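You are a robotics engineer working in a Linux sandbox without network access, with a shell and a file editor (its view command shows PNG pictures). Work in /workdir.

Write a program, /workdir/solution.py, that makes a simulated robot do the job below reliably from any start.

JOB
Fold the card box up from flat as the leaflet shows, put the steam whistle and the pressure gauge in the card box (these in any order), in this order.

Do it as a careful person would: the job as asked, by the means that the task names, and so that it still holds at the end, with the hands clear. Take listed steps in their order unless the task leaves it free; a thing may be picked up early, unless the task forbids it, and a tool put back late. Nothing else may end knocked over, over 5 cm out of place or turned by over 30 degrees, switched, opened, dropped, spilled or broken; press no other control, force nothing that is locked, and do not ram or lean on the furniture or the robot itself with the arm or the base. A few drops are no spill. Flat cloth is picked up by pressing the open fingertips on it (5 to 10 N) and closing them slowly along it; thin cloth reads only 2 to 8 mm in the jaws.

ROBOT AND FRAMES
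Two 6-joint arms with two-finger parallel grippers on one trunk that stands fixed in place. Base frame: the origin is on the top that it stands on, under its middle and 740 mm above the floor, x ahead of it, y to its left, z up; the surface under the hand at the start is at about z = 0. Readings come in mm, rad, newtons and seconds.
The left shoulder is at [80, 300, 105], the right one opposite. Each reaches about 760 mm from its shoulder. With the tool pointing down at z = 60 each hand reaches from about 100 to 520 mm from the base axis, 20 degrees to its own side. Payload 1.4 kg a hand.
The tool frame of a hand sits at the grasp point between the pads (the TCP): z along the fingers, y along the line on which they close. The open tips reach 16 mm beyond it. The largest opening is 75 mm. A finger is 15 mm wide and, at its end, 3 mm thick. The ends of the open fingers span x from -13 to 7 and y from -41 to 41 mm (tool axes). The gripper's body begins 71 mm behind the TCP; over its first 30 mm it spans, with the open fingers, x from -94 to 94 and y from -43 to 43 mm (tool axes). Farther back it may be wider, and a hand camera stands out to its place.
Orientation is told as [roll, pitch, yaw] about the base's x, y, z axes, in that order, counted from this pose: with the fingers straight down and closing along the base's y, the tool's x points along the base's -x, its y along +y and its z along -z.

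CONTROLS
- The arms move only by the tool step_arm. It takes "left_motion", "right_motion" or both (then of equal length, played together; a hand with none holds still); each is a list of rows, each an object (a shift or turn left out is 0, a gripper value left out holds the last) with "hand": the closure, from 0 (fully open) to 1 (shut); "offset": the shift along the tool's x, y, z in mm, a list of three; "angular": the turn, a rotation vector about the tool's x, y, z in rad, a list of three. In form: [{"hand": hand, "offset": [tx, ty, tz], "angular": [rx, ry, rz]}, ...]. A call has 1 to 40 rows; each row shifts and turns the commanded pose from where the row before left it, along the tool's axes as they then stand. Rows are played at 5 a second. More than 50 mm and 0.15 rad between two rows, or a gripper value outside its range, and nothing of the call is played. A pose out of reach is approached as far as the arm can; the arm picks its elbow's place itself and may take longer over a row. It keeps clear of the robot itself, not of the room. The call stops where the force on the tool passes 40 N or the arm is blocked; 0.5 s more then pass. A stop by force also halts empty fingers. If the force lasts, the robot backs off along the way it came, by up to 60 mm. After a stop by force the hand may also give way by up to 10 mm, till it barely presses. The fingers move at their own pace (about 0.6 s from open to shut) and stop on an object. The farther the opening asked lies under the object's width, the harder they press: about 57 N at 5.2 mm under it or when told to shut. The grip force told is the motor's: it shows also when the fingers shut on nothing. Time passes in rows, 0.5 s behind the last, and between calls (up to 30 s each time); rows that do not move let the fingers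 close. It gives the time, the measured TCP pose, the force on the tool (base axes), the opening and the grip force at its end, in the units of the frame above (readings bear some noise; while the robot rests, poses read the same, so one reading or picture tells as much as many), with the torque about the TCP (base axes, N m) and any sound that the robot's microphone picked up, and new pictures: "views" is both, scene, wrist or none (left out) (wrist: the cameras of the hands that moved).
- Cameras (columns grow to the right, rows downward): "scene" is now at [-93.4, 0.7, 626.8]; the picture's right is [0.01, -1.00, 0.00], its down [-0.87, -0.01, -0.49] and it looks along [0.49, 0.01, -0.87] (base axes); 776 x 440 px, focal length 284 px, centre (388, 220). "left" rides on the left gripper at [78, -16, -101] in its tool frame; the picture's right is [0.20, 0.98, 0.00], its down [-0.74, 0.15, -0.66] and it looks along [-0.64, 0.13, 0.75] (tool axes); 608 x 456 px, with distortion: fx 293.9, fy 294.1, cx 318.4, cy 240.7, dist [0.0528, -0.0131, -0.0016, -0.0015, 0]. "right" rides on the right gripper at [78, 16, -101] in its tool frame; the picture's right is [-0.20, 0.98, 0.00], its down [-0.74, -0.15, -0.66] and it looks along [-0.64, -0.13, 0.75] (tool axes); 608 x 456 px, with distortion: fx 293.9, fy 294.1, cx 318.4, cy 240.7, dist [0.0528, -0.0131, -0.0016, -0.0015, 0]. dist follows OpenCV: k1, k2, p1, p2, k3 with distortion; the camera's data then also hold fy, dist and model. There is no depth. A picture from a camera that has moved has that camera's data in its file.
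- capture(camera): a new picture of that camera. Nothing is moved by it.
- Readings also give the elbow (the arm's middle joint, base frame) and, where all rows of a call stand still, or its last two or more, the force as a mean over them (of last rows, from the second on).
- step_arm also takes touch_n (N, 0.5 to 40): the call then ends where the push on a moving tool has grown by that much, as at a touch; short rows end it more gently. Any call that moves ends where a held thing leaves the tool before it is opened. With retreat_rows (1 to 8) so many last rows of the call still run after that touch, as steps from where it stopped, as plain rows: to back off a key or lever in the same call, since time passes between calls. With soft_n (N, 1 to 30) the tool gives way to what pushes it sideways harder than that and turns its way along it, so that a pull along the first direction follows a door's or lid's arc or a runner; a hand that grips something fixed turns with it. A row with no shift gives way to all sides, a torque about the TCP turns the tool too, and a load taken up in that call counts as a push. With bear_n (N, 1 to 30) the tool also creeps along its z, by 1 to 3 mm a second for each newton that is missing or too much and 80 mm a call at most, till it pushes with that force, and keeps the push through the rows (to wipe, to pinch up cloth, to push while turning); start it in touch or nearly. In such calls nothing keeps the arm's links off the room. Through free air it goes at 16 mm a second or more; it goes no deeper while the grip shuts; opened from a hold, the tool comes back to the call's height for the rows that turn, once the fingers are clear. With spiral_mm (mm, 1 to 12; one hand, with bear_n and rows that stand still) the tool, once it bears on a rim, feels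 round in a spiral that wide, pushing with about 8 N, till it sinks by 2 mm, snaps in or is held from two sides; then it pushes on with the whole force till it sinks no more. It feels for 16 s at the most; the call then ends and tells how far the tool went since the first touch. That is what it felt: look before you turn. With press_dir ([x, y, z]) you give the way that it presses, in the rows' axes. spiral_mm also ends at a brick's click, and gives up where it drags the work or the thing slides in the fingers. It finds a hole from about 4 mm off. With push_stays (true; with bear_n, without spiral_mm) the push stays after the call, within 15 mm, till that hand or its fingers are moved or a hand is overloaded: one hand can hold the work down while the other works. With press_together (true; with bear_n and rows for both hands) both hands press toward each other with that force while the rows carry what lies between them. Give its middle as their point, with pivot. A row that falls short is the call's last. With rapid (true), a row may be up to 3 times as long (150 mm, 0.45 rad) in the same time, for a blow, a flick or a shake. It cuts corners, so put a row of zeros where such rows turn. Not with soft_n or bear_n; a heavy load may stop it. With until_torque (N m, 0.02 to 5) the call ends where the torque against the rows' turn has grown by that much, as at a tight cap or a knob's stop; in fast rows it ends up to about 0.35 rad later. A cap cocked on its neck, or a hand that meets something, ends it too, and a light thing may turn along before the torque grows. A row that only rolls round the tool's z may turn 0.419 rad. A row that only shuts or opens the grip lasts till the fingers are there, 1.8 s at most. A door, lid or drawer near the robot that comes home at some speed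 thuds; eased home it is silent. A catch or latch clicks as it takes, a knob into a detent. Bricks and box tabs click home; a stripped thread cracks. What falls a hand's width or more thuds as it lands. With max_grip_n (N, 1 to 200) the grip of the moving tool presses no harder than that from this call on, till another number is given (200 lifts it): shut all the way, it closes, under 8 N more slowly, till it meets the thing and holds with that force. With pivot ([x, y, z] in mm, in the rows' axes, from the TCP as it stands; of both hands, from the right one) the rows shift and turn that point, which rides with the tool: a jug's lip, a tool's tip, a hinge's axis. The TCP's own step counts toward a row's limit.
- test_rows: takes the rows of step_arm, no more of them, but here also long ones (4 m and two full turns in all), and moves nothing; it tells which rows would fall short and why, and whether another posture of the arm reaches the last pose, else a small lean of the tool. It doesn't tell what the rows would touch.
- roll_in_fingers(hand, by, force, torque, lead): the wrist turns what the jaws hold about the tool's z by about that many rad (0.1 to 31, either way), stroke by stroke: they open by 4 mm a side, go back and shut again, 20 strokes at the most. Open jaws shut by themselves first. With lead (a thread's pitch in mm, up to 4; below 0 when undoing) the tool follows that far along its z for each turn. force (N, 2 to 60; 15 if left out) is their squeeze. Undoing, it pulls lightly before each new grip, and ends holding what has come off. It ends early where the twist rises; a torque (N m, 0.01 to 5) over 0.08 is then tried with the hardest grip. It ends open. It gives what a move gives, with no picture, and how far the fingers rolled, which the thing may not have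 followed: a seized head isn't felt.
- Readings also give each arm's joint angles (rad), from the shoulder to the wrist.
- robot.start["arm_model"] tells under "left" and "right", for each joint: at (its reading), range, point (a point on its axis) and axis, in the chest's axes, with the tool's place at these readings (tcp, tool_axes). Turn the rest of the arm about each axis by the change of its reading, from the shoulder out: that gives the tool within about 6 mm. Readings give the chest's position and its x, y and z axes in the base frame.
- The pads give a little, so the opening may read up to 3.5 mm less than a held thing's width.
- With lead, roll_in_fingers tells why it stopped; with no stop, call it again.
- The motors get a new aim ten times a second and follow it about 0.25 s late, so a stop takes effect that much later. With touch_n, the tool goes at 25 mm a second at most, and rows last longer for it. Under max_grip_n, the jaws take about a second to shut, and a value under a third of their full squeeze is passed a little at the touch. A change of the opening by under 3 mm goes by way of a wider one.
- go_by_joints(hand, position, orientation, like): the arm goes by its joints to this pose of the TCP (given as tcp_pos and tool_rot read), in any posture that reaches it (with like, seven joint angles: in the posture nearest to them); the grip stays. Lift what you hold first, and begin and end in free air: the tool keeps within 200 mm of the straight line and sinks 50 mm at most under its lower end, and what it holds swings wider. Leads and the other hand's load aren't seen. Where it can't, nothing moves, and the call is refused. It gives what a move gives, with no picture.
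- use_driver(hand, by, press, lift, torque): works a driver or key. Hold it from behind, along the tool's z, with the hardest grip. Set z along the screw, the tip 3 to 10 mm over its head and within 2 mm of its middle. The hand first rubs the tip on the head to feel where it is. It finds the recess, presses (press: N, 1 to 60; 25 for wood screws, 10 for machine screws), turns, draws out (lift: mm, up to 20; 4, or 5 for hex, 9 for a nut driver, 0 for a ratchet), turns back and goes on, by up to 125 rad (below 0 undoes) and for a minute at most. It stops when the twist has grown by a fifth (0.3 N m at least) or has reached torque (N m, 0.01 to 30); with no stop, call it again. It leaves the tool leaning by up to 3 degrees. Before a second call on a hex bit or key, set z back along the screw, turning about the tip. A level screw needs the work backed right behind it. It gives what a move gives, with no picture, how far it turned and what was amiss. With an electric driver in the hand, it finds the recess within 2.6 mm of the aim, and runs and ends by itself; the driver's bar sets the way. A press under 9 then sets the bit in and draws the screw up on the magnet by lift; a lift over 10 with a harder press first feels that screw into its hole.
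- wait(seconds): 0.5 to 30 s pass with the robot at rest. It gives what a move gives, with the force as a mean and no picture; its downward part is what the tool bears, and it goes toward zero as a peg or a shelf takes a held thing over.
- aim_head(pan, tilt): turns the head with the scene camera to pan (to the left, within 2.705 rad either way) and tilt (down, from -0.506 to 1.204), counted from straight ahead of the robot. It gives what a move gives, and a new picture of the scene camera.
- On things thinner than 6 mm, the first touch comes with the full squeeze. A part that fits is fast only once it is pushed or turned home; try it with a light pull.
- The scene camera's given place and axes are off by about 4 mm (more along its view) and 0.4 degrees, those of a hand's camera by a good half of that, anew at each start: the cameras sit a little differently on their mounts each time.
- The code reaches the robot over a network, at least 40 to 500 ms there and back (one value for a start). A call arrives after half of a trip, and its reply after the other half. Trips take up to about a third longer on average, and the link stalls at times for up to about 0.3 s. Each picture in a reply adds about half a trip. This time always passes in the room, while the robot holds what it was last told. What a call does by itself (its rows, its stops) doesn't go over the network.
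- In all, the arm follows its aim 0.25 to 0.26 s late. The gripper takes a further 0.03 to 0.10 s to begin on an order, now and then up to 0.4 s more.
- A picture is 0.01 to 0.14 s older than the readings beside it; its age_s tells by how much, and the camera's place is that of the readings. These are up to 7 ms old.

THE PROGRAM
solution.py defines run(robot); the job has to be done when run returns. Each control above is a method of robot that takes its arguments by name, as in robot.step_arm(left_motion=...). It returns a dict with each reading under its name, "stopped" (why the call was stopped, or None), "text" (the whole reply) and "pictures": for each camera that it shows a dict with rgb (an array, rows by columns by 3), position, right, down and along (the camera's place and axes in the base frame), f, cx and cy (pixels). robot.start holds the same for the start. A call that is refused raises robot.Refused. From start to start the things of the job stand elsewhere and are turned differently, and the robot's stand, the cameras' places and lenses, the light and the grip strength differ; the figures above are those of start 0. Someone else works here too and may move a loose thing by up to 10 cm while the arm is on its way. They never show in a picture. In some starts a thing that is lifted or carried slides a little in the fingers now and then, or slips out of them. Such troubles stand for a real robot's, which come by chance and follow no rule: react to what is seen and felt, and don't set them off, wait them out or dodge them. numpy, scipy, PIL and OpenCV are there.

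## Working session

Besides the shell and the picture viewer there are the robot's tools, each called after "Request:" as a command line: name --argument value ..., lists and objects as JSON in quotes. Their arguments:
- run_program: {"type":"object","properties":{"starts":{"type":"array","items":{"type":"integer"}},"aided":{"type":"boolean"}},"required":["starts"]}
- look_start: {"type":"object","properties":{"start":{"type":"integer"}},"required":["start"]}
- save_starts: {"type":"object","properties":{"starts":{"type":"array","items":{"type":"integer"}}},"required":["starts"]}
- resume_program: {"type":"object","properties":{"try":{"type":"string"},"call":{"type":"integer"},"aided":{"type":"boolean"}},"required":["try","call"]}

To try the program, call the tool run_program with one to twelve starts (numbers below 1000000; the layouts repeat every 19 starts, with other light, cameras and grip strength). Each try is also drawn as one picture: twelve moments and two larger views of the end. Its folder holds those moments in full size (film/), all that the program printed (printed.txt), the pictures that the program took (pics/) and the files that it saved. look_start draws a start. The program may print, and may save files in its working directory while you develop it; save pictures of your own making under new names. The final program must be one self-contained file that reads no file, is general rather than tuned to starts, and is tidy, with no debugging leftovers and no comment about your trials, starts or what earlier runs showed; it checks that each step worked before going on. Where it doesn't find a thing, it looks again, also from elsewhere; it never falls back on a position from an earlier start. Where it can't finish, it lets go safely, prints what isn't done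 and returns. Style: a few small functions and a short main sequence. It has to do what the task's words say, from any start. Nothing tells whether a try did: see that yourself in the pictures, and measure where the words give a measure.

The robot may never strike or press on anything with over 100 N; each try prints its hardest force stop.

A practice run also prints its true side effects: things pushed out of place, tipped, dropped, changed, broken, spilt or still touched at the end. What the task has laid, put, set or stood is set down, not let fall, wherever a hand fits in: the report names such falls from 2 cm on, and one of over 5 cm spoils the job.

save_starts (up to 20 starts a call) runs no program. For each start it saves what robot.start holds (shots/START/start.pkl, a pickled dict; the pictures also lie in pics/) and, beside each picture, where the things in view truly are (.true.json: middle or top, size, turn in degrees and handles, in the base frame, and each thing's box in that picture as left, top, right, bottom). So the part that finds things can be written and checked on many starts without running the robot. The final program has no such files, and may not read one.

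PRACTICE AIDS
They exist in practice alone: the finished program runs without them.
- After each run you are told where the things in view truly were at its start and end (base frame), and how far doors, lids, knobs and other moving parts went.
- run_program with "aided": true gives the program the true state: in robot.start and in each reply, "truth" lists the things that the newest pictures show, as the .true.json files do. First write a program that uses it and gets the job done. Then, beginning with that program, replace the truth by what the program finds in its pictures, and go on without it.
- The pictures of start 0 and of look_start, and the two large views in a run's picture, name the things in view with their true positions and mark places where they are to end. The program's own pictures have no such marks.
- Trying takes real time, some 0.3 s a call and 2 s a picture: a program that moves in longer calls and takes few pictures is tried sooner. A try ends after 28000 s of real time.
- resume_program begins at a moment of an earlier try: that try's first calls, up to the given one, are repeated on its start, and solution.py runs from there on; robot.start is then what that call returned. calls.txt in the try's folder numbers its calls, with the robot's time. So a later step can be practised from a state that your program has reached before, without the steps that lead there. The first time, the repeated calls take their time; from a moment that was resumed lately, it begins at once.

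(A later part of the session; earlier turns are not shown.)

```bash
cd /workdir; ls; ls src dev runs | head -100; wc -l src/*; cat dev/mk.sh; cat src/a_geom.py
```

```text
__pycache__
dev
pics
runs
shots
solution.py
src
start0
dev:
base.py
dbg.py
e1.py
e10.py
e11.py
e12.py
e13.py
e14.py
e15.py
e16.py
e17.py
e2.py
e3.py
e4.py
e5.py
e6.py
e7.py
e8.py
e9.py
fit0.py
kin.py
last.sh
lib.py
mk.sh
mont.py
view.sh
viz.py

runs:
002_start0
003_start0
004_start0
005_start0
006_start0
007_start0
007_start10
008_start0
009_start0
010_start0
011_start0
012_start0
013_start0
014_start0
015_start0
016_start0
017_start0
018_start0
019_start0
020_start0
021_start0
022_start0
023_start0
024_start0
025_start0
026_start0
027_start0
028_start0
029_start0
030_start0

src:
a_geom.py
b_arm.py
c_card.py
d_world.py
e_move.py
f_fold.py
   78 src/a_geom.py
  116 src/b_arm.py
  102 src/c_card.py
  190 src/d_world.py
  169 src/e_move.py
  310 src/f_fold.py
  965 total
# usage: mk.sh eN [run call]
cd /workdir; cat src/[a-y]_*.py dev/dbg.py dev/$1.py > solution.py
if [ -n "$2" ]; then python3 -c "
import base64,zlib,glob
print('SAVED =', base64.b64encode(zlib.compress(open(glob.glob('runs/$2*/mark_$3.pkl')[0],'rb').read())))" >> solution.py; fi
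python3 -m py_compile solution.py
import cv2
import numpy as np
from scipy.spatial.transform import Rotation

# Lengths are in mm and forces in N. Angles are in rad, except fold angles and
# hand attitudes, which are in degrees.
LEFT, RIGHT = 1, -1
NAME = {LEFT: "left", RIGHT: "right"}
UP = np.array([0.0, 0.0, 1.0])
TOOL_DOWN = np.diag([-1.0, 1.0, -1.0])


class Trouble(Exception):
    """A step that could not be brought to its end."""


def vec(*values):
    return np.array(values, float)


def turn(vector):
    return cv2.Rodrigues(np.asarray(vector, float))[0]


def turn_vector(matrix):
    return Rotation.from_matrix(matrix).as_rotvec()


def attitude(yaw, pitch=0.0, roll=0.0):
    """Tool axes: yaw is where the fingers' sloping side points, pitch leans the tips that way."""
    return Rotation.from_euler("xyz", [roll, -pitch, yaw], degrees=True).as_matrix() @ TOOL_DOWN


def heading_of(tool):
    return np.degrees(np.arctan2(-tool[1, 0], -tool[0, 0]))


def wrap(angle, period=2 * np.pi):
    return (angle + period / 2) % period - period / 2


class Camera:
    """A picture and the place that it was taken from."""

    def __init__(self, picture, position=None, axes=None):
        self.picture = picture
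        self.rgb = picture["rgb"]
        self.position = np.array(picture["position"], float) if position is None else position
        self.axes = np.array([picture[k] for k in ("right", "down", "along")], float) if axes is None else axes
        self.focal = vec(picture["f"], picture.get("fy", picture["f"]))
        self.centre = vec(picture["cx"], picture["cy"])
        self.dist = np.array(picture.get("dist", [0] * 5), float)

    def project(self, points):
        local = (np.asarray(points, float) - self.position) @ self.axes.T
        depth = np.maximum(local[..., 2], 1.0)
        x, y = local[..., 0] / depth, local[..., 1] / depth
        k1, k2, p1, p2 = self.dist[:4]
        r2 = np.minimum(x * x + y * y, 2.5)
        gain = 1 + k1 * r2 + k2 * r2 * r2
        bent = np.stack([x * gain + 2 * p1 * x * y + p2 * (r2 + 2 * x * x),
                         y * gain + 2 * p2 * x * y + p1 * (r2 + 2 * y * y)], -1)
        return np.where(local[..., 2:] > 5, np.clip(bent, -9, 9) * self.focal + self.centre, -1e4)

    def rays(self, pixels):
        ideal = (np.asarray(pixels, float).reshape(-1, 1, 2) - self.centre) / self.focal
        ideal = cv2.undistortPoints(ideal, np.eye(3), self.dist).reshape(-1, 2)
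        return np.c_[ideal, np.ones(len(ideal))] @ self.axes

    def on_plane(self, pixels, height):
        rays = self.rays(pixels)
        return self.position + rays * ((height - self.position[2]) / np.minimum(rays[:, 2:], -1e-3))

    def inside(self, pixels, margin=4):
        size = np.array(self.rgb.shape[1::-1])
        return ((pixels > margin) & (pixels < size - 1 - margin)).all(-1)
```

```bash
cd /workdir; cat src/b_arm.py src/c_card.py
```

```text
# ---------------------------------------------------------------- arms

JOINTS = [0, 1, 3, 4, 5, 6]
STIFFNESS = vec(80, 80, 80, 10, 10, 10) * 1000      # N mm per rad
FRICTION_LAG = np.radians([0.25, 0.58, 0.54, 0.33, 0.48, 0.43])
OPENING = 75.0
TIP = vec(0, 0, 16)                                 # middle of the fingertips' end, tool axes


class Arm:
    """Kinematics of one arm, with what it reads and what it was last told."""

    def __init__(self, start, side):
        self.side, self.name = side, NAME[side]
        model = start["arm_model"][self.name]
        chest, origin = np.array(start["chest axes"]).T, np.array(start["chest position"])
        self.home = np.array(model["at"])[JOINTS]
        self.range = np.array(model["range"])[JOINTS]
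        self.points = np.array(model["point"])[JOINTS] @ chest.T + origin
        axes = np.array(model["axis"])[JOINTS] @ chest.T
        self.axes = axes / np.linalg.norm(axes, axis=1, keepdims=True)
        self.tcp = chest @ model["tcp"] + origin
        self.tool = Rotation.from_matrix(chest @ np.array(model["tool_axes"]).T).as_matrix()
        self.joints, self.aim, self.meant = self.home.copy(), self.home.copy(), self.home.copy()
        self.lag, self.trim = np.zeros(6), np.zeros(6)
        self.width, self.gap, self.force = OPENING, OPENING, np.zeros(3)
        self.load = np.zeros((2, 3))
        self.mount, self.adrift = None, False

    def chain(self, joints):
        """TCP, tool axes, and a point and the axis of every joint."""
        rotation, shift, points, axes = np.eye(3), np.zeros(3), [], []
        for point, axis, angle in zip(self.points, self.axes, joints - self.home):
            points.append(rotation @ point + shift)
            axes.append(rotation @ axis)
            step = turn(axis * angle)
            shift = shift + rotation @ (point - step @ point)
            rotation = rotation @ step
        return rotation @ self.tcp + shift, rotation @ self.tool, np.array(points), np.array(axes)

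    def tip(self, joints):
        tcp, tool = self.chain(joints)[:2]
        return tcp + tool @ TIP, tool

    def solve(self, tip, tool, joints, limits):
        """Joint angles for a pose of the fingertips, and the miss. At a joint's limit the tool's attitude yields."""
        for _ in range(30):
            tcp, now, points, axes = self.chain(joints)
            here = tcp + now @ TIP
            error = np.r_[tip - here, turn_vector(tool @ now.T)]
            jacobian, free = np.r_[np.cross(axes, here - points).T, axes.T], np.ones(6, bool)
            for weight in (vec(1, 1, 1, 100, 100, 100), vec(1, 1, 1, 30, 30, 30)):
                scaled = jacobian * free * weight[:, None]
                step = np.linalg.solve(scaled.T @ scaled + 9 * np.eye(6), scaled.T @ (error * weight))
                free &= np.where(step > 0, joints < limits[:, 1], joints > limits[:, 0])
                if free.all():
                    break
            if np.abs(step).max() < 2e-4:
                break
            joints = np.clip(joints + step * min(1, 0.4 / np.abs(step).max()), *limits.T)
        return joints, np.linalg.norm(error * vec(1, 1, 1, 30, 30, 30))

    def give(self, joints, force, torque=(0, 0, 0)):
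        """How far the soft joints must be led for the fingertips to push with a force."""
        tcp, tool, points, axes = self.chain(joints)
        return (np.cross(axes, tcp + tool @ TIP - points) @ force + axes @ torque) / STIFFNESS

    def read(self, reply):
        self.joints = np.array(reply[self.name + "_joint angles"])[JOINTS]
        self.width = reply[self.name + "_width"]
        self.force = np.array(reply[self.name + "_force"])

    def lead(self, joints, force, torque):
        """The aim that brings the joints, against their friction and softness, to these angles under this load."""
        step = joints - self.meant
        self.lag = np.clip(self.lag + 3 * step, -FRICTION_LAG, FRICTION_LAG)
        self.trim = self.trim * np.exp(-np.abs(step).max() / 0.3)
        self.meant, self.load = joints, np.array([force, torque])
        return np.clip(joints + self.lag + self.trim + self.give(joints, force, torque), *(self.range + (0.02, -0.02)).T)

    def let_be(self):
        """After a call that was cut short, take the aim from the readings."""
        self.meant, self.aim, self.adrift = self.joints.copy(), self.joints.copy(), True
        self.lag, self.trim, self.load = np.zeros(6), np.zeros(6), np.zeros((2, 3))

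    def rows_needed(self, aim):
        (p0, r0), (p1, r1) = self.chain(self.aim)[:2], self.chain(aim)[:2]
        return 1 + int(max(np.linalg.norm(p1 - p0) / 45, np.linalg.norm(turn_vector(r0.T @ r1)) / 0.14))

    def row_to(self, aim, gap):
        (p0, r0), (p1, r1) = self.chain(self.aim)[:2], self.chain(aim)[:2]
        self.aim, self.gap = aim, gap
        return {"offset": (r0.T @ (p1 - p0)).tolist(), "angular": turn_vector(r0.T @ r1).tolist(),
                "hand": float(np.clip(1 - gap / OPENING, 0, 1))}


def finger_rims(width):
    """Points along the long edges of both fingers, in tool axes."""
    sections = np.array([(-72, -94, 27), (-42, -52, 17), (-20, -32, 8), (14, -4, 3)])
    return np.array([(x, side * (width / 2 + y), z) for z in np.arange(14, -72, -2) for side in (1, -1)
                     for x in (7, np.interp(z, *sections.T[:2])) for y in (0, np.interp(z, *sections.T[::2]))])


def hand_hulls(width):
    """Convex pieces of a hand in tool axes, the two fingers' first."""
    hulls = []
    for sections in ([(14, -4, 3), (-20, -32, 8)], [(-20, -32, 8), (-42, -52, 17), (-72, -94, 27)]):
        for side in (1, -1):
            hulls.append([(x, side * (width / 2 + y), z) for z, back, thick in sections
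                          for x in (7, back) for y in (0, thick)])
    hulls.append([(x, y, z) for x in (8, -96) for y in (-50, 50) for z in (-70, -106)])
    hulls.append([(x, y, z) for x in (-12, -78) for y in (-32, 32) for z in (-106, -225)])
    hulls.append([(x, y, z) for x in (0, 108) for y in (-30, 30) for z in (-96, -132)])
    return [np.array(hull, float) for hull in hulls]


# ---------------------------------------------------------------- the blank
# The box's own frame: origin under the floor's middle, x across, y along, z up.

THICK = 3.0
HALF_WIDTH, HALF_LENGTH = 61.5, 93.2
WALL_EDGE, EAR_CREASE, TOP_CREASE, INNER_CREASE, INNER_EDGE = 109.5, 90.0, 141.3, 148.0, 194.3
NEAR, FAR = -1, 1
WALLS = [("wall", s) for s in (NEAR, FAR)]
EARS = [("ear", s, t) for t in (LEFT, RIGHT) for s in (NEAR, FAR)]
ENDS = [(part, t) for t in (LEFT, RIGHT) for part in ("outer", "top", "inner")]
HINGES = WALLS + EARS + ENDS
PANELS = ["floor"] + HINGES


def describe(panel):
    """A panel's parent, a point and the axis of its crease, its outline and its cut edges, all laid flat."""
    if panel == "floor":
        outline = [(s * HALF_WIDTH, t * HALF_LENGTH) for s, t in ((1, 1), (-1, 1), (-1, -1), (1, -1))]
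        slot = [(19.5, 84.5), (19.5, 89.1), (45.2, 89.1), (45.2, 84.5), (19.5, 84.5)]
        cuts = [(vec(*slot[::s * t][i]) * (s, t), vec(*slot[::s * t][i + 1]) * (s, t))
                for s in (1, -1) for t in (1, -1) for i in range(4)]
        return None, None, None, np.array(outline), cuts
    kind, s, t = panel[0], panel[1], panel[-1]
    if kind == "wall":
        parent, mirror, cut = "floor", (s, 1), [1]
        outline = [(HALF_WIDTH, -EAR_CREASE), (WALL_EDGE, -EAR_CREASE), (WALL_EDGE, EAR_CREASE), (HALF_WIDTH, EAR_CREASE)]
    elif kind == "ear":
        parent, mirror, cut = ("wall", s), (s, t), [1, 2, 3, 5]
        outline = [(64.9, EAR_CREASE), (107.5, EAR_CREASE), (105.4, 122.4), (91.6, 147.5), (68, 147.5), (64.9, 143.5)]
    else:
        parent, mirror, cut, y0, y1, x0, x1 = {
            "outer": ("floor", (1, t), [1, 3], HALF_LENGTH, TOP_CREASE, 63, 63),
            "top": (("outer", t), (1, t), [], TOP_CREASE, INNER_CREASE, 59.1, 58.7),
            "inner": (("top", t), (1, t), [1, 2, 3], INNER_CREASE, INNER_EDGE, 58.7, 55.9)}[kind]
        outline = [(-x0, y0), (x0, y0), (x1, y1), (-x1, y1)]
    cuts = [(outline[i], outline[(i + 1) % len(outline)]) for i in cut]
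    if kind == "inner":
        tab = INNER_EDGE + 3.1
        cuts[1:2] = [((a, y), (b, y)) for a, b, y in ((55.9, 46, INNER_EDGE), (41, 24, tab), (18, -18, INNER_EDGE),
                                                     (-24, -41, tab), (-46, -55.9, INNER_EDGE))]
    cuts = [(vec(*a) * mirror, vec(*b) * mirror)[::mirror[0] * mirror[1]] for a, b in cuts]
    outline = (np.array(outline, float) * mirror)[::mirror[0] * mirror[1]]
    if kind == "wall":
        return parent, vec(s * HALF_WIDTH, 0, THICK / 2), vec(0, -s, 0), outline, cuts
    return parent, vec(0, np.abs(outline[:, 1]).min() * t, THICK / 2), vec(t, 0, 0), outline, cuts


SHAPE = {panel: describe(panel) for panel in PANELS}


def edge_samples(spacing=4.0):
    """Points along all cut edges: their panel's number, place, and the edge's direction."""
    samples = []
    for number, panel in enumerate(PANELS):
        for a, b in SHAPE[panel][4]:
            length = np.linalg.norm(b - a)
            count = max(1, int(length / spacing))
            samples += [(number, *(a + (b - a) * (i + 0.5) / count), *((b - a) / length)) for i in range(count)]
    samples = np.array(samples)
    return samples[:, 0].astype(int), samples[:, 1:3], samples[:, 3:5]


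EDGE_PANEL, EDGE_POINT, EDGE_ALONG = edge_samples()


def carried_by(panel):
    return [] if panel == "floor" else [panel] + carried_by(SHAPE[panel][0])


CARRIES = np.array([[hinge in carried_by(panel) for hinge in HINGES] for panel in PANELS])


def panel_frames(folds, rotation=np.eye(3), origin=np.zeros(3)):
    """For every panel the turn and shift that take it from the flat blank to its place."""
    frames = {"floor": (rotation, origin)}
    for panel in HINGES:
        parent, point, axis = SHAPE[panel][:3]
        bend, (rotation, origin) = turn(axis * np.radians(folds.get(panel, 0))), frames[parent]
        frames[panel] = rotation @ bend, origin + rotation @ (point - bend @ point)
    return frames


def within(outline, points, margin=0.0):
    along = np.roll(outline, -1, 0) - outline
    along /= np.linalg.norm(along, axis=1, keepdims=True)
    offset = points[..., None, :2] - outline
    return (along[:, 0] * offset[..., 1] - along[:, 1] * offset[..., 0] > -margin).all(-1)


def hidden(frames, eye, points, owners):
    """Which points lie behind another panel, seen from the eye."""
    covered = np.zeros(len(points), bool)
    for number, panel in enumerate(PANELS):
        rotation, origin = frames[panel]
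        start = (eye - origin) @ rotation - UP * THICK / 2
        end = (points - origin) @ rotation - UP * THICK / 2
        crosses = (end[:, 2] * np.sign(start[2]) < -1) & (owners != number)
        share = start[2] / np.where(crosses, start[2] - end[:, 2], 1)
        covered |= crosses & within(SHAPE[panel][3], start + (end - start) * share[:, None], 2)
    return covered
```

```bash
cd /workdir; cat src/d_world.py
```

```text
# ---------------------------------------------------------------- seeing the box

BOX, FOLDS, HEAD = slice(0, 3), slice(3, 15), slice(27, 33)
SLACK = {LEFT: slice(15, 21), RIGHT: slice(21, 27)}


def card_coloured(rgb):
    red, green, blue = np.moveaxis(np.asarray(rgb, np.float32), -1, 0)
    return (red - green > 0.06 * red) & (green > blue) & (red > 45)


def find_edges(image, pixels, normals, reach):
    """For every pixel, how far along its normal the card's face ends, and whether it does."""
    steps = np.arange(-reach.max() - 3, reach.max() + 3.01, 0.5)
    line = pixels[:, None] + steps[:, None] * normals[:, None]
    side = normals[:, None, ::-1] * (1, -1)
    colours = sum(cv2.remap(image, (line + k * side).astype(np.float32), None, cv2.INTER_LINEAR,
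                            borderMode=cv2.BORDER_REPLICATE) for k in (-1, 0, 1)) / 3
    red, steps = colours[..., 0], steps[6:-6]
    drop = (red[:, 4:-8] - red[:, 8:-4]) / (red[:, 4:-8] + 20) * card_coloured(colours[:, :-12])
    score = (np.minimum(drop, 0.5) * np.exp(-0.5 * (steps / reach[:, None]) ** 2) + 0.2 * drop)
    best, rows = np.argmax(score * (np.abs(steps) <= reach[:, None]), 1), np.arange(len(pixels))
    slope = np.pad(red[:, 5:-7] - red[:, 7:-5], ((0, 0), (1, 1)), constant_values=-1e3)
    for _ in range(3):
        best = best + np.argmax([slope[rows, best + k] for k in range(3)], 0) - 1
    before, peak, after = (slope[rows, best + k] for k in range(3))
    shift = np.clip(0.25 * (before - after) / np.minimum(before - 2 * peak + after, -1e-6), -0.25, 0.25)
    return steps[best] + shift, drop[rows, best] > 0.13


class World:
    """A Kalman estimate of the box's place, its folds, and what the arms and the head misread."""

    def __init__(self, arms):
        self.arms = arms
        self.state = np.zeros(33)
        self.cover = np.diag(np.r_[30, 30, 0.2, [0.01] * 12, [np.radians(3)] * 12, [3] * 3, [0.006] * 3] ** 2)

    def doubt(self, part, spread):
        index = np.arange(len(self.state))[part]
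        self.cover[index, index] += np.square(spread)

    def fold(self, hinge):
        return self.state[FOLDS][HINGES.index(hinge)]

    def expect(self, hinge, angle, spread):
        index = FOLDS.start + HINGES.index(hinge)
        self.state[index] = angle
        self.cover[index, :] = self.cover[:, index] = 0
        self.cover[index, index] = spread ** 2

    def frame(self, state=None):
        x, y, yaw = (self.state if state is None else state)[BOX]
        return turn(UP * yaw), vec(x, y, 0)

    def panels(self, state=None):
        state = self.state if state is None else state
        return panel_frames(dict(zip(HINGES, state[FOLDS])), *self.frame(state))

    def true_joints(self, arm, state=None):
        return arm.joints + (self.state if state is None else state)[SLACK[arm.side]]

    def camera(self, picture, arm, state=None):
        state = self.state if state is None else state
        if arm is None:
            given, error = Camera(picture), state[HEAD]
            return Camera(picture, given.position + error[:3] @ given.axes, given.axes @ turn(error[3:] @ given.axes).T)
        tcp, tool = arm.chain(self.true_joints(arm, state))[:2]
        return Camera(picture, tcp + tool @ arm.mount[0], arm.mount[1] @ tool.T)

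    def robot_mask(self, camera, viewer):
        mask = np.zeros(camera.rgb.shape[:2], np.uint8)
        for arm in self.arms.values():
            tcp, tool, points, _ = arm.chain(self.true_joints(arm))
            hulls = [hull @ tool.T + tcp for hull in hand_hulls(arm.width)]
            if arm is viewer:
                hulls = hulls[:4]
            else:
                cube = 30 * np.r_[np.eye(3), -np.eye(3)] * 1.4
                hulls += [np.r_[a + cube, b + cube] for a, b in zip(points[:4], points[1:5])]
            layer = np.zeros_like(mask)
            for hull in hulls:
                pixels = camera.project(hull)
                if (pixels > -9999).all():
                    cv2.fillConvexPoly(layer, cv2.convexHull(pixels.astype(np.int32)), 1)
            mask |= cv2.dilate(layer, np.ones((9, 9), np.uint8))
        return mask

    def edges_in_view(self, camera, arm, state):
        """The cut edges that a camera should see: pixels, normals, and how they shift with the state."""
        frames = self.panels(state)
        rotation = np.array([frames[p][0] for p in PANELS])[EDGE_PANEL]
        origin = np.array([frames[p][1] for p in PANELS])[EDGE_PANEL]
        place = np.einsum("nij,nj->ni", rotation[..., :2], EDGE_POINT) + origin
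        sight = camera.position - place
        facing = (sight * rotation[..., 2]).sum(1) / np.linalg.norm(sight, axis=1)
        place += rotation[..., 2] * THICK * (facing > 0)[:, None]
        pixels = camera.project(place)
        keep = np.flatnonzero(camera.inside(pixels) & (np.abs(facing) > 0.1))
        keep = keep[~hidden(frames, camera.position, place[keep], EDGE_PANEL[keep])]
        place, pixels, rotation = place[keep], pixels[keep], rotation[keep]
        shift = np.stack([camera.project(place + 0.1 * axis) - pixels for axis in np.eye(3)], -1) / 0.1
        along = np.einsum("nai,nij,nj->na", shift, rotation[..., :2], EDGE_ALONG[keep])
        out = np.einsum("nai,nij,nj->na", shift, rotation[..., :2], EDGE_ALONG[keep, ::-1] * (1, -1))
        normals = along[:, ::-1] * (1, -1) / np.maximum(np.linalg.norm(along, axis=1, keepdims=True), 1e-9)
        normals *= np.sign((normals * out).sum(1))[:, None]
        gain = np.einsum("na,nai->ni", normals, shift)

        def about(points, axes):
            return np.einsum("ni,nki->nk", gain, np.cross(axes, place[:, None] - points))

        jacobian = np.zeros((len(keep), len(state)))
        jacobian[:, BOX] = np.c_[gain[:, :2], about(frames["floor"][1][None], UP[None])]
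        creases = np.array([(frames[h][0] @ SHAPE[h][1] + frames[h][1], frames[h][0] @ SHAPE[h][2]) for h in HINGES])
        jacobian[:, FOLDS] = np.radians(about(creases[:, 0], creases[:, 1])) * CARRIES[EDGE_PANEL[keep]]
        if arm is None:
            jacobian[:, HEAD] = -np.c_[gain @ camera.axes.T, about(camera.position[None], camera.axes)]
        else:
            jacobian[:, SLACK[arm.side]] = -about(*arm.chain(self.true_joints(arm, state))[2:])
        return pixels, normals, jacobian, EDGE_PANEL[keep]

    def fit(self, views, state=None):
        """Fit the state to the card's edges in (picture, arm) views; give it, its covariance and the matches."""
        images = [cv2.GaussianBlur(picture["rgb"].astype(np.float32), (0, 0), 0.7) for picture, _ in views]
        masks = [self.robot_mask(self.camera(picture, arm), arm) for picture, arm in views]
        state = (self.state if state is None else state).copy()
        prior = np.linalg.inv(self.cover)
        for limit in (40, 28, 18, 12, 8, 5, 3, 2.5, 2.5):
            found = []
            for (picture, arm), image, mask in zip(views, images, masks):
                camera = self.camera(picture, arm, state)
                pixels, normals, jacobian, owners = self.edges_in_view(camera, arm, state)
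                if not len(pixels):
                    continue
                reach = np.clip(2.5 * np.sqrt(((jacobian @ self.cover) * jacobian).sum(1)), 2.5, limit)
                offset, good = find_edges(image, pixels, normals, reach)
                at = np.clip(pixels + normals * offset[:, None], 0, np.array(mask.shape[::-1]) - 1)
                good &= camera.inside(at) & (mask[at[:, 1].astype(int), at[:, 0].astype(int)] == 0)
                free = mask[pixels[:, 1].astype(int), pixels[:, 0].astype(int)] == 0
                found.append((offset, jacobian, good, reach / 4, owners, free))
            if not found:
                return self.state, self.cover, np.zeros(len(PANELS)), np.zeros(len(PANELS))
            offset, jacobian, good, scale, owners, free = (np.concatenate(part) for part in zip(*found))
            step = np.zeros(len(state))
            for _ in range(6):
                weight = good / (scale ** 2 + (offset - jacobian @ step) ** 2) / 3
                information = prior + (jacobian.T * weight) @ jacobian
                step = np.linalg.solve(information, jacobian.T @ (weight * offset) + prior @ (self.state - state))
            state += step
        matched = good & (np.abs(offset - jacobian @ step) < 1.3)
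        return (state, np.linalg.inv(information), np.bincount(owners[matched & free], minlength=len(PANELS)),
                np.bincount(owners[free], minlength=len(PANELS)))


def finger_apex(camera, guess):
    """The pixel of a fingertip's end near a guess, or None."""
    x, y = np.round(guess).astype(int)
    patch = cv2.resize(camera.rgb[y - 20:y + 30, x - 22:x + 23].astype(np.float32), None, fx=4, fy=4,
                       interpolation=cv2.INTER_CUBIC).max(-1)
    patch = cv2.GaussianBlur(patch, (0, 0), 2)
    finger, ground = np.percentile(patch[-60:], 25), np.percentile(patch[:40], 30)
    if ground - finger < 12:
        return None
    _, labels = cv2.connectedComponents((patch < finger + 0.5 * (ground - finger)).astype(np.uint8))
    rows, columns = np.nonzero(labels == np.bincount(labels[-1], minlength=2)[1:].argmax() + 1)
    if not len(rows) or rows.min() < 8:
        return None
    end = rows < rows.min() + 8
    return vec(x - 22, y - 20) + (vec(columns[end].mean(), rows.min()) + 0.5) / 4 - 0.5


def measure_mount(arm, picture):
    """Where the hand's camera sits on the tool, put right by the open fingertips that it sees."""
    tcp, tool = arm.chain(arm.joints)[:2]
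    given = Camera(picture)
    camera = Camera(picture, (given.position - tcp) @ tool, given.axes @ tool)
    arm.mount = camera.position, camera.axes
    ends = np.array([(7, side * (arm.width / 2 + 1.3), 14) for side in (-1, 1)])
    seen = [finger_apex(camera, pixel) for pixel in camera.project(ends)]
    if any(pixel is None for pixel in seen):
        return False
    jacobian = np.stack([(camera.project(ends - axis) - camera.project(ends)).ravel() for axis in np.eye(3)], 1)
    error = (np.array(seen) - camera.project(ends)).ravel()
    shift = np.linalg.solve(jacobian.T @ jacobian + 0.1 * np.eye(3), jacobian.T @ error)
    if np.abs(error - jacobian @ shift).max() > 2 or np.linalg.norm(shift) > 9:
        return False
    arm.mount = camera.position + shift, camera.axes
    return True
```

```bash
cd /workdir; cat src/e_move.py; cat dev/dbg.py; cat dev/e16.py
```

```text
# ---------------------------------------------------------------- moving

class Pose:
    """Where the fingertips go, how the hand is turned, its opening, and the force that it applies."""

    def __init__(self, tip, tool, gap=0.0, force=(0, 0, 0), torque=(0, 0, 0)):
        self.tip, self.tool, self.gap, self.force, self.torque = vec(*tip), tool, gap, vec(*force), vec(*torque)

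    def moved(self, shift=(0, 0, 0), **changes):
        return Pose(**{**vars(self), "tip": self.tip + shift, **changes})

    def within(self, rotation, origin):
        return Pose(origin + rotation @ self.tip, rotation @ self.tool, self.gap,
                    rotation @ self.force, rotation @ self.torque)

    def toward(self, other, share):
        def between(name):
            return getattr(self, name) * (1 - share) + getattr(other, name) * share

        return Pose(between("tip"), self.tool @ turn(share * turn_vector(self.tool.T @ other.tool)),
                    other.gap, between("force"), between("torque"))


class Cell:
    """The robot, moved in true poses: what the arms misread, their friction and their softness are allowed for."""

    def __init__(self, robot):
        self.robot = robot
        self.arms = {side: Arm(robot.start, side) for side in NAME}
        self.world = World(self.arms)
        self.reply = robot.start
        for arm in self.arms.values():
            arm.read(robot.start)
            measure_mount(arm, robot.start["pictures"][arm.name])

    def take(self, reply):
        self.reply = reply
        for arm in self.arms.values():
            before = arm.joints
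            arm.read(reply)
            moved = np.abs(arm.joints - before)
            self.world.doubt(SLACK[arm.side], np.minimum(moved, np.radians(0.2)) + 0.025 * moved)

    def slack(self, side):
        return self.world.state[SLACK[side]]

    def meant(self, side):
        arm = self.arms[side]
        return Pose(*arm.tip(arm.meant + self.slack(side)), arm.gap, *arm.load)

    def actual(self, side):
        arm = self.arms[side]
        return Pose(*arm.tip(arm.joints + self.slack(side)), arm.width, *arm.load)

    def at_box(self, pose):
        return pose.within(*self.world.frame())

    def to_box(self, pose):
        rotation, origin = self.world.frame()
        return pose.within(rotation.T, -rotation.T @ origin)

    def reach(self, side, poses, joints=None):
        """The joint readings along poses, and the worst miss."""
        arm, slack = self.arms[side], self.slack(side)
        limits = arm.range + slack[:, None] + (0.04, -0.04)
        path, worst = [arm.meant if joints is None else joints], 0.0
        for pose in poses:
            joints, miss = arm.solve(pose.tip, pose.tool, path[-1] + slack, limits)
            path.append(joints - slack)
            worst = max(worst, miss)
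        return path[1:], worst

    def move(self, paths, step=25.0, rest=1, loosely=False, **options):
        """Lead one or both hands through their poses (base frame), by about step mm a row."""
        paths = {side: [self.meant(side)] + (path if isinstance(path, list) else [path]) for side, path in paths.items()}
        poses = {side: [] for side in paths}
        for leg in range(1, max(len(path) for path in paths.values()) + rest):
            legs = {side: (path[min(leg - 1, len(path) - 1)], path[min(leg, len(path) - 1)]) for side, path in paths.items()}
            count = max(max(np.linalg.norm(b.tip - a.tip) / step, np.linalg.norm(b.force - a.force) / 4,
                            np.linalg.norm(turn_vector(a.tool.T @ b.tool)) / min(0.12, step / 100), 1)
                        for a, b in legs.values())
            count = int(np.ceil(count - 1e-6))
            for side, (a, b) in legs.items():
                poses[side] += [a.toward(b, (i + 1) / count) for i in range(count)]
        reached = {side: self.reach(side, poses[side]) for side in paths}
        for side, (_, miss) in reached.items():
            if miss > 6 and not loosely:
                raise Trouble(f"a pose is out of the {NAME[side]} arm's reach")
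        self.play({side: [(self.arms[side].lead(joints, pose.force, pose.torque), pose.gap)
                                 for joints, pose in zip(reached[side][0], poses[side])] for side in paths}, **options)

    def go(self, side, poses, **options):
        """Lead one hand through poses given in the box's frame."""
        self.move({side: [self.at_box(pose) for pose in (poses if isinstance(poses, list) else [poses])]}, **options)

    def push(self, side, pose, **options):
        """Go to a pose in the box's frame, and on again when the card springing in the fingers ends the call."""
        other = self.meant(-side)
        for _ in range(4):
            try:
                return self.go(side, pose, **options)
            except Trouble as trouble:
                note(self, str(trouble)[:50], side)
                if "held thing" not in str(trouble):
                    raise
                self.move({-side: other})

    def play(self, aims, **options):
        """Send (joint aim, opening) lists as rows, split where they are too long."""
        rows = {side: [] for side in aims}
        for both in zip(*aims.values()):
            count = max(self.arms[side].rows_needed(aim) for side, (aim, _) in zip(aims, both))
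            for side, (aim, gap) in zip(aims, both):
                arm = self.arms[side]
                rows[side] += [arm.row_to(part, gap) for part in np.linspace(arm.aim, aim, count + 1)[1:]]
        for first in range(0, len(next(iter(rows.values()))), 40):
            motions = {NAME[side] + "_motion": some[first:first + 40] for side, some in rows.items()}
            self.take(self.robot.step_arm(**motions, views="none", **options))
            if self.reply["stopped"] or any("out of reach" in key for key in self.reply):
                for arm in self.arms.values():
                    arm.let_be()
                raise Trouble(self.reply["stopped"] or "a pose was out of reach")

    def anchor(self, side):
        """In free air, make the robot's commanded pose the arm's aim again."""
        arm = self.arms[side]
        tcp, tool = arm.chain(arm.aim)[:2]
        self.take(self.robot.go_by_joints(
            hand=arm.name, position=tcp.tolist(), like=np.insert(arm.aim, 2, 0).tolist(),
            orientation=Rotation.from_matrix(tool @ TOOL_DOWN).as_euler("xyz").tolist()))
        arm.adrift = False

    def withdraw(self, side, height=80.0):
        """Let go and draw the hand up and out of the work."""
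        arm, here = self.arms[side], self.actual(side)
        if here.tip[2] < height - 15:
            upright = Pose(here.tip + UP, attitude(heading_of(here.tool), 10), arm.width + 3 * (arm.width > 1))
            loose = upright.moved(gap=min(OPENING, arm.width + 20 * (arm.width > 1)))
            self.move({side: [upright, loose, loose.moved((height - here.tip[2]) * UP)]}, step=15, loosely=True, max_grip_n=200)
        if arm.adrift:
            self.anchor(side)

    def settle(self, side, tolerance=0.8, tries=3):
        """Work off what friction has left of a move through free air."""
        arm = self.arms[side]
        for _ in range(tries):
            if np.linalg.norm(arm.tip(arm.meant)[0] - arm.tip(arm.joints)[0]) < tolerance:
                break
            error = (arm.meant - arm.joints) * (np.abs(arm.meant - arm.joints) > 0.0012)
            onward = error * arm.lag > 0
            lag = np.where(error == 0, arm.lag, np.sign(error) * FRICTION_LAG)
            arm.trim = arm.trim + error * np.where(onward & (lag == arm.lag), 1, 0.5)
            arm.lag = lag
            self.move({side: self.meant(side)}, rest=1)

    def picture(self, side=None):
        name = NAME.get(side, "scene")
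        return self.robot.capture(camera=name)["pictures"][name], self.arms.get(side)

    def look(self, *sides):
        """Bring the estimate up to date from the named hands' cameras (None: the head's)."""
        views = [self.picture(side) for side in sides]
        state, cover, matched, expected = self.world.fit(views)
        if matched.sum() >= 25 and matched.sum() > 0.5 * expected.sum():
            self.world.state, self.world.cover = state, cover
            return True
        return False


import pickle, copy
LOG = open('log.txt', 'w'); REC = []
def log(*a, **k): print(*a, file=LOG, flush=True, **k)
def fmt(a, n=1): return '(' + ','.join(f'{x:.{n}f}' for x in a) + ')'
def true_state(c):
    T = {t['name']: t for t in c.reply.get('truth', []) or []}; out = {}
    if not hasattr(c, 'flip') and 'card box' in T: c.flip = 1 if np.cos(np.radians(T['card box']['yaw'] + 90) - c.world.state[2]) > 0 else -1
    f = getattr(c, 'flip', 1); S = {-f: 'front', f: 'back'}; E = {f: 'left', -f: 'right'}
    for h in HINGES:
        n = {'wall': lambda: f'{S[h[1]]} wall', 'ear': lambda: f'{E[h[2]]} {S[h[1]]} ear', 'outer': lambda: f'{E[h[1]]} outer wall', 'top': lambda: f'{E[h[1]]} wall top', 'inner': lambda: f'{E[h[1]]} inner wall'}[h[0]]()
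        if 'card box ' + n in T: out[h] = T['card box ' + n]['now']
    return out, T.get('card box')
def short(h): return {'wall': lambda: 'NF'[h[1] > 0], 'ear': lambda: 'e' + 'nf'[h[1] > 0] + 'rl'[h[2] > 0]}.get(h[0], lambda: h[0][0] + 'rl'[h[1] > 0])()
def show(c, tag, *sides, end='\n'):
    r = c.reply; t = f"[{tag}] {r['clock']:.0f}s #{getattr(c, 'calls', 0)}" + ''; R = c.world.frame()[0]
    for s in sides:
        a, m = c.to_box(c.actual(s)), c.to_box(c.meant(s))
        t += f" | {NAME[s][0]} {fmt(a.tip, 0)} e{fmt(a.tip - m.tip, 0)} F{fmt(R.T @ c.arms[s].force, 0)} w={a.gap:.0f}"
    f, b = true_state(c)
    t += ' | ' + ' '.join(f'{short(h)}={v:.0f}' for h, v in f.items() if abs(v) > 1.5)
    if b: t += f" box={int(b['centre'][0])},{int(b['centre'][1])},{int(b['centre'][2])},{b['yaw']:.0f},{b['tilt']}"
    t += ''.join(f' !!{k[:22]}:{v[:40]}' for k, v in r.items() if isinstance(v, str) and k not in ('text', 'stopped') and not k.startswith('stop'))
    log(t, end=end)
class Spy:
    def __init__(s, robot): s.robot = robot; s.start = robot.start; s.cell = None
    def __getattr__(s, name):
        def call(**kw):
            r = getattr(s.robot, name)(**kw); c = s.cell
            if c is not None:
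                c.calls = getattr(c, 'calls', 0) + 1
                if 'truth' in r and name == 'capture': c.reply = dict(c.reply, truth=r['truth'])
                REC.append(dict(name=name, n=c.calls, r=r, arms={k: copy.deepcopy(vars(a)) for k, a in c.arms.items()}, state=c.world.state.copy(), cover=c.world.cover.copy(), true=true_state(c)))
            return r
        return call
def begin(robot, cheat=True):
    spy = Spy(robot)
    if 'SAVED' in globals():
        import base64, zlib
        S = pickle.loads(zlib.decompress(base64.b64decode(SAVED))); c = Cell.__new__(Cell); c.robot = spy; spy.cell = c; c.reply = robot.start
        c.arms = {k: Arm.__new__(Arm) for k in NAME}
        for k in NAME: vars(c.arms[k]).update(S['arms'][k]); c.arms[k].read(robot.start)
        c.world = World(c.arms); vars(c.world).update(S['world']); vars(c).update(S['cell'])
        return c
    c = Cell(spy); spy.cell = c
    if cheat:
        t = next(t for t in robot.start['truth'] if t['name'] == 'card box')
        c.world.state[BOX] = t['centre'][0], t['centre'][1], wrap(np.radians(t['yaw'] + 90), np.pi)
        c.world.cover[:3, :3] = np.diag([1, 1, .01]) ** 2
    return c
def note(c, tag, *sides):
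    show(c, tag, *sides, end='' if tag.startswith('free') else '\n')
    if tag.startswith('free'): log(' EST', ' '.join(f'{short(h)}={c.world.fold(h):.0f}' for h in HINGES if abs(c.world.fold(h)) > 1.5), fmt(c.world.state[:2], 0), round(np.degrees(c.world.state[2])))
def mark(c, tag):
    log('MARK', tag, c.calls)
    pickle.dump(dict(arms={k: vars(a) for k, a in c.arms.items()}, world={k: v for k, v in vars(c.world).items() if k != 'arms'}, cell={k: v for k, v in vars(c).items() if k not in ('arms', 'world', 'robot', 'reply')}), open(f'mark_{c.calls}.pkl', 'wb'))
def sync(c, spread=2):
    for h, v in true_state(c)[0].items(): c.world.expect(h, v, spread if abs(v) > 1 else .3)
def run(robot):
    try: main(robot)
    except Exception as e:
        import traceback; log('EXC', repr(e), [(f.name, f.lineno) for f in traceback.extract_tb(e.__traceback__)], traceback.extract_tb(e.__traceback__)[1].line[:150])
    finally:
        for x in REC:
            if 'pictures' in x['r']: x['r'] = dict(x['r'], pictures={k: dict(p, rgb=cv2.imencode('.jpg', p['rgb'], [1, 97])[1]) for k, p in x['r']['pictures'].items()})
        pickle.dump(REC, open('rec.pkl', 'wb'))
def aided_looks():
    def look(c, *sides):
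        views = [c.picture(side) for side in sides]
        if c.reply.get('truth'):
            for h, v in true_state(c)[0].items():
                if abs(v - c.world.fold(h)) > 3: c.world.expect(h, v, 2)
            b = true_state(c)[1]
            if b and np.hypot(*(c.world.state[:2] - b['centre'][:2])) > 12:
                c.world.state[BOX] = *b['centre'][:2], wrap(np.radians(b['yaw'] + 90), np.pi); c.world.doubt(BOX, vec(3, 3, .02))
        state, cover, matched, expected = c.world.fit(views)
        if matched.sum() >= 25 and matched.sum() > 0.5 * expected.sum():
            c.world.state, c.world.cover = state, cover
            return True
        log('  look failed', sides, matched.sum(), expected.sum())
    Cell.look = look
def main(robot):
    c = begin(robot); aided_looks()
    put_in_place(c)
    raise_wall(c, FAR); raise_wall(c, NEAR); park(c, RIGHT); put_in_place(c); park(c, RIGHT); mark(c, 'walls')
    fold_ears(c, RIGHT); fold_ears(c, LEFT); c.look(None); mark(c, 'ears')
    for side in (RIGHT, LEFT):
        lift_end(c, side)
        c.go(side, Pose((0, 200 * side, 70), attitude(0, 10), 36)); mark(c, 'lifted')
        hold_down(c, -side); raise_end(c, side); mark(c, 'raised'); roll_end(c, side); park(c, side); park(c, -side); c.look(None); note(c, 'free done')
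```

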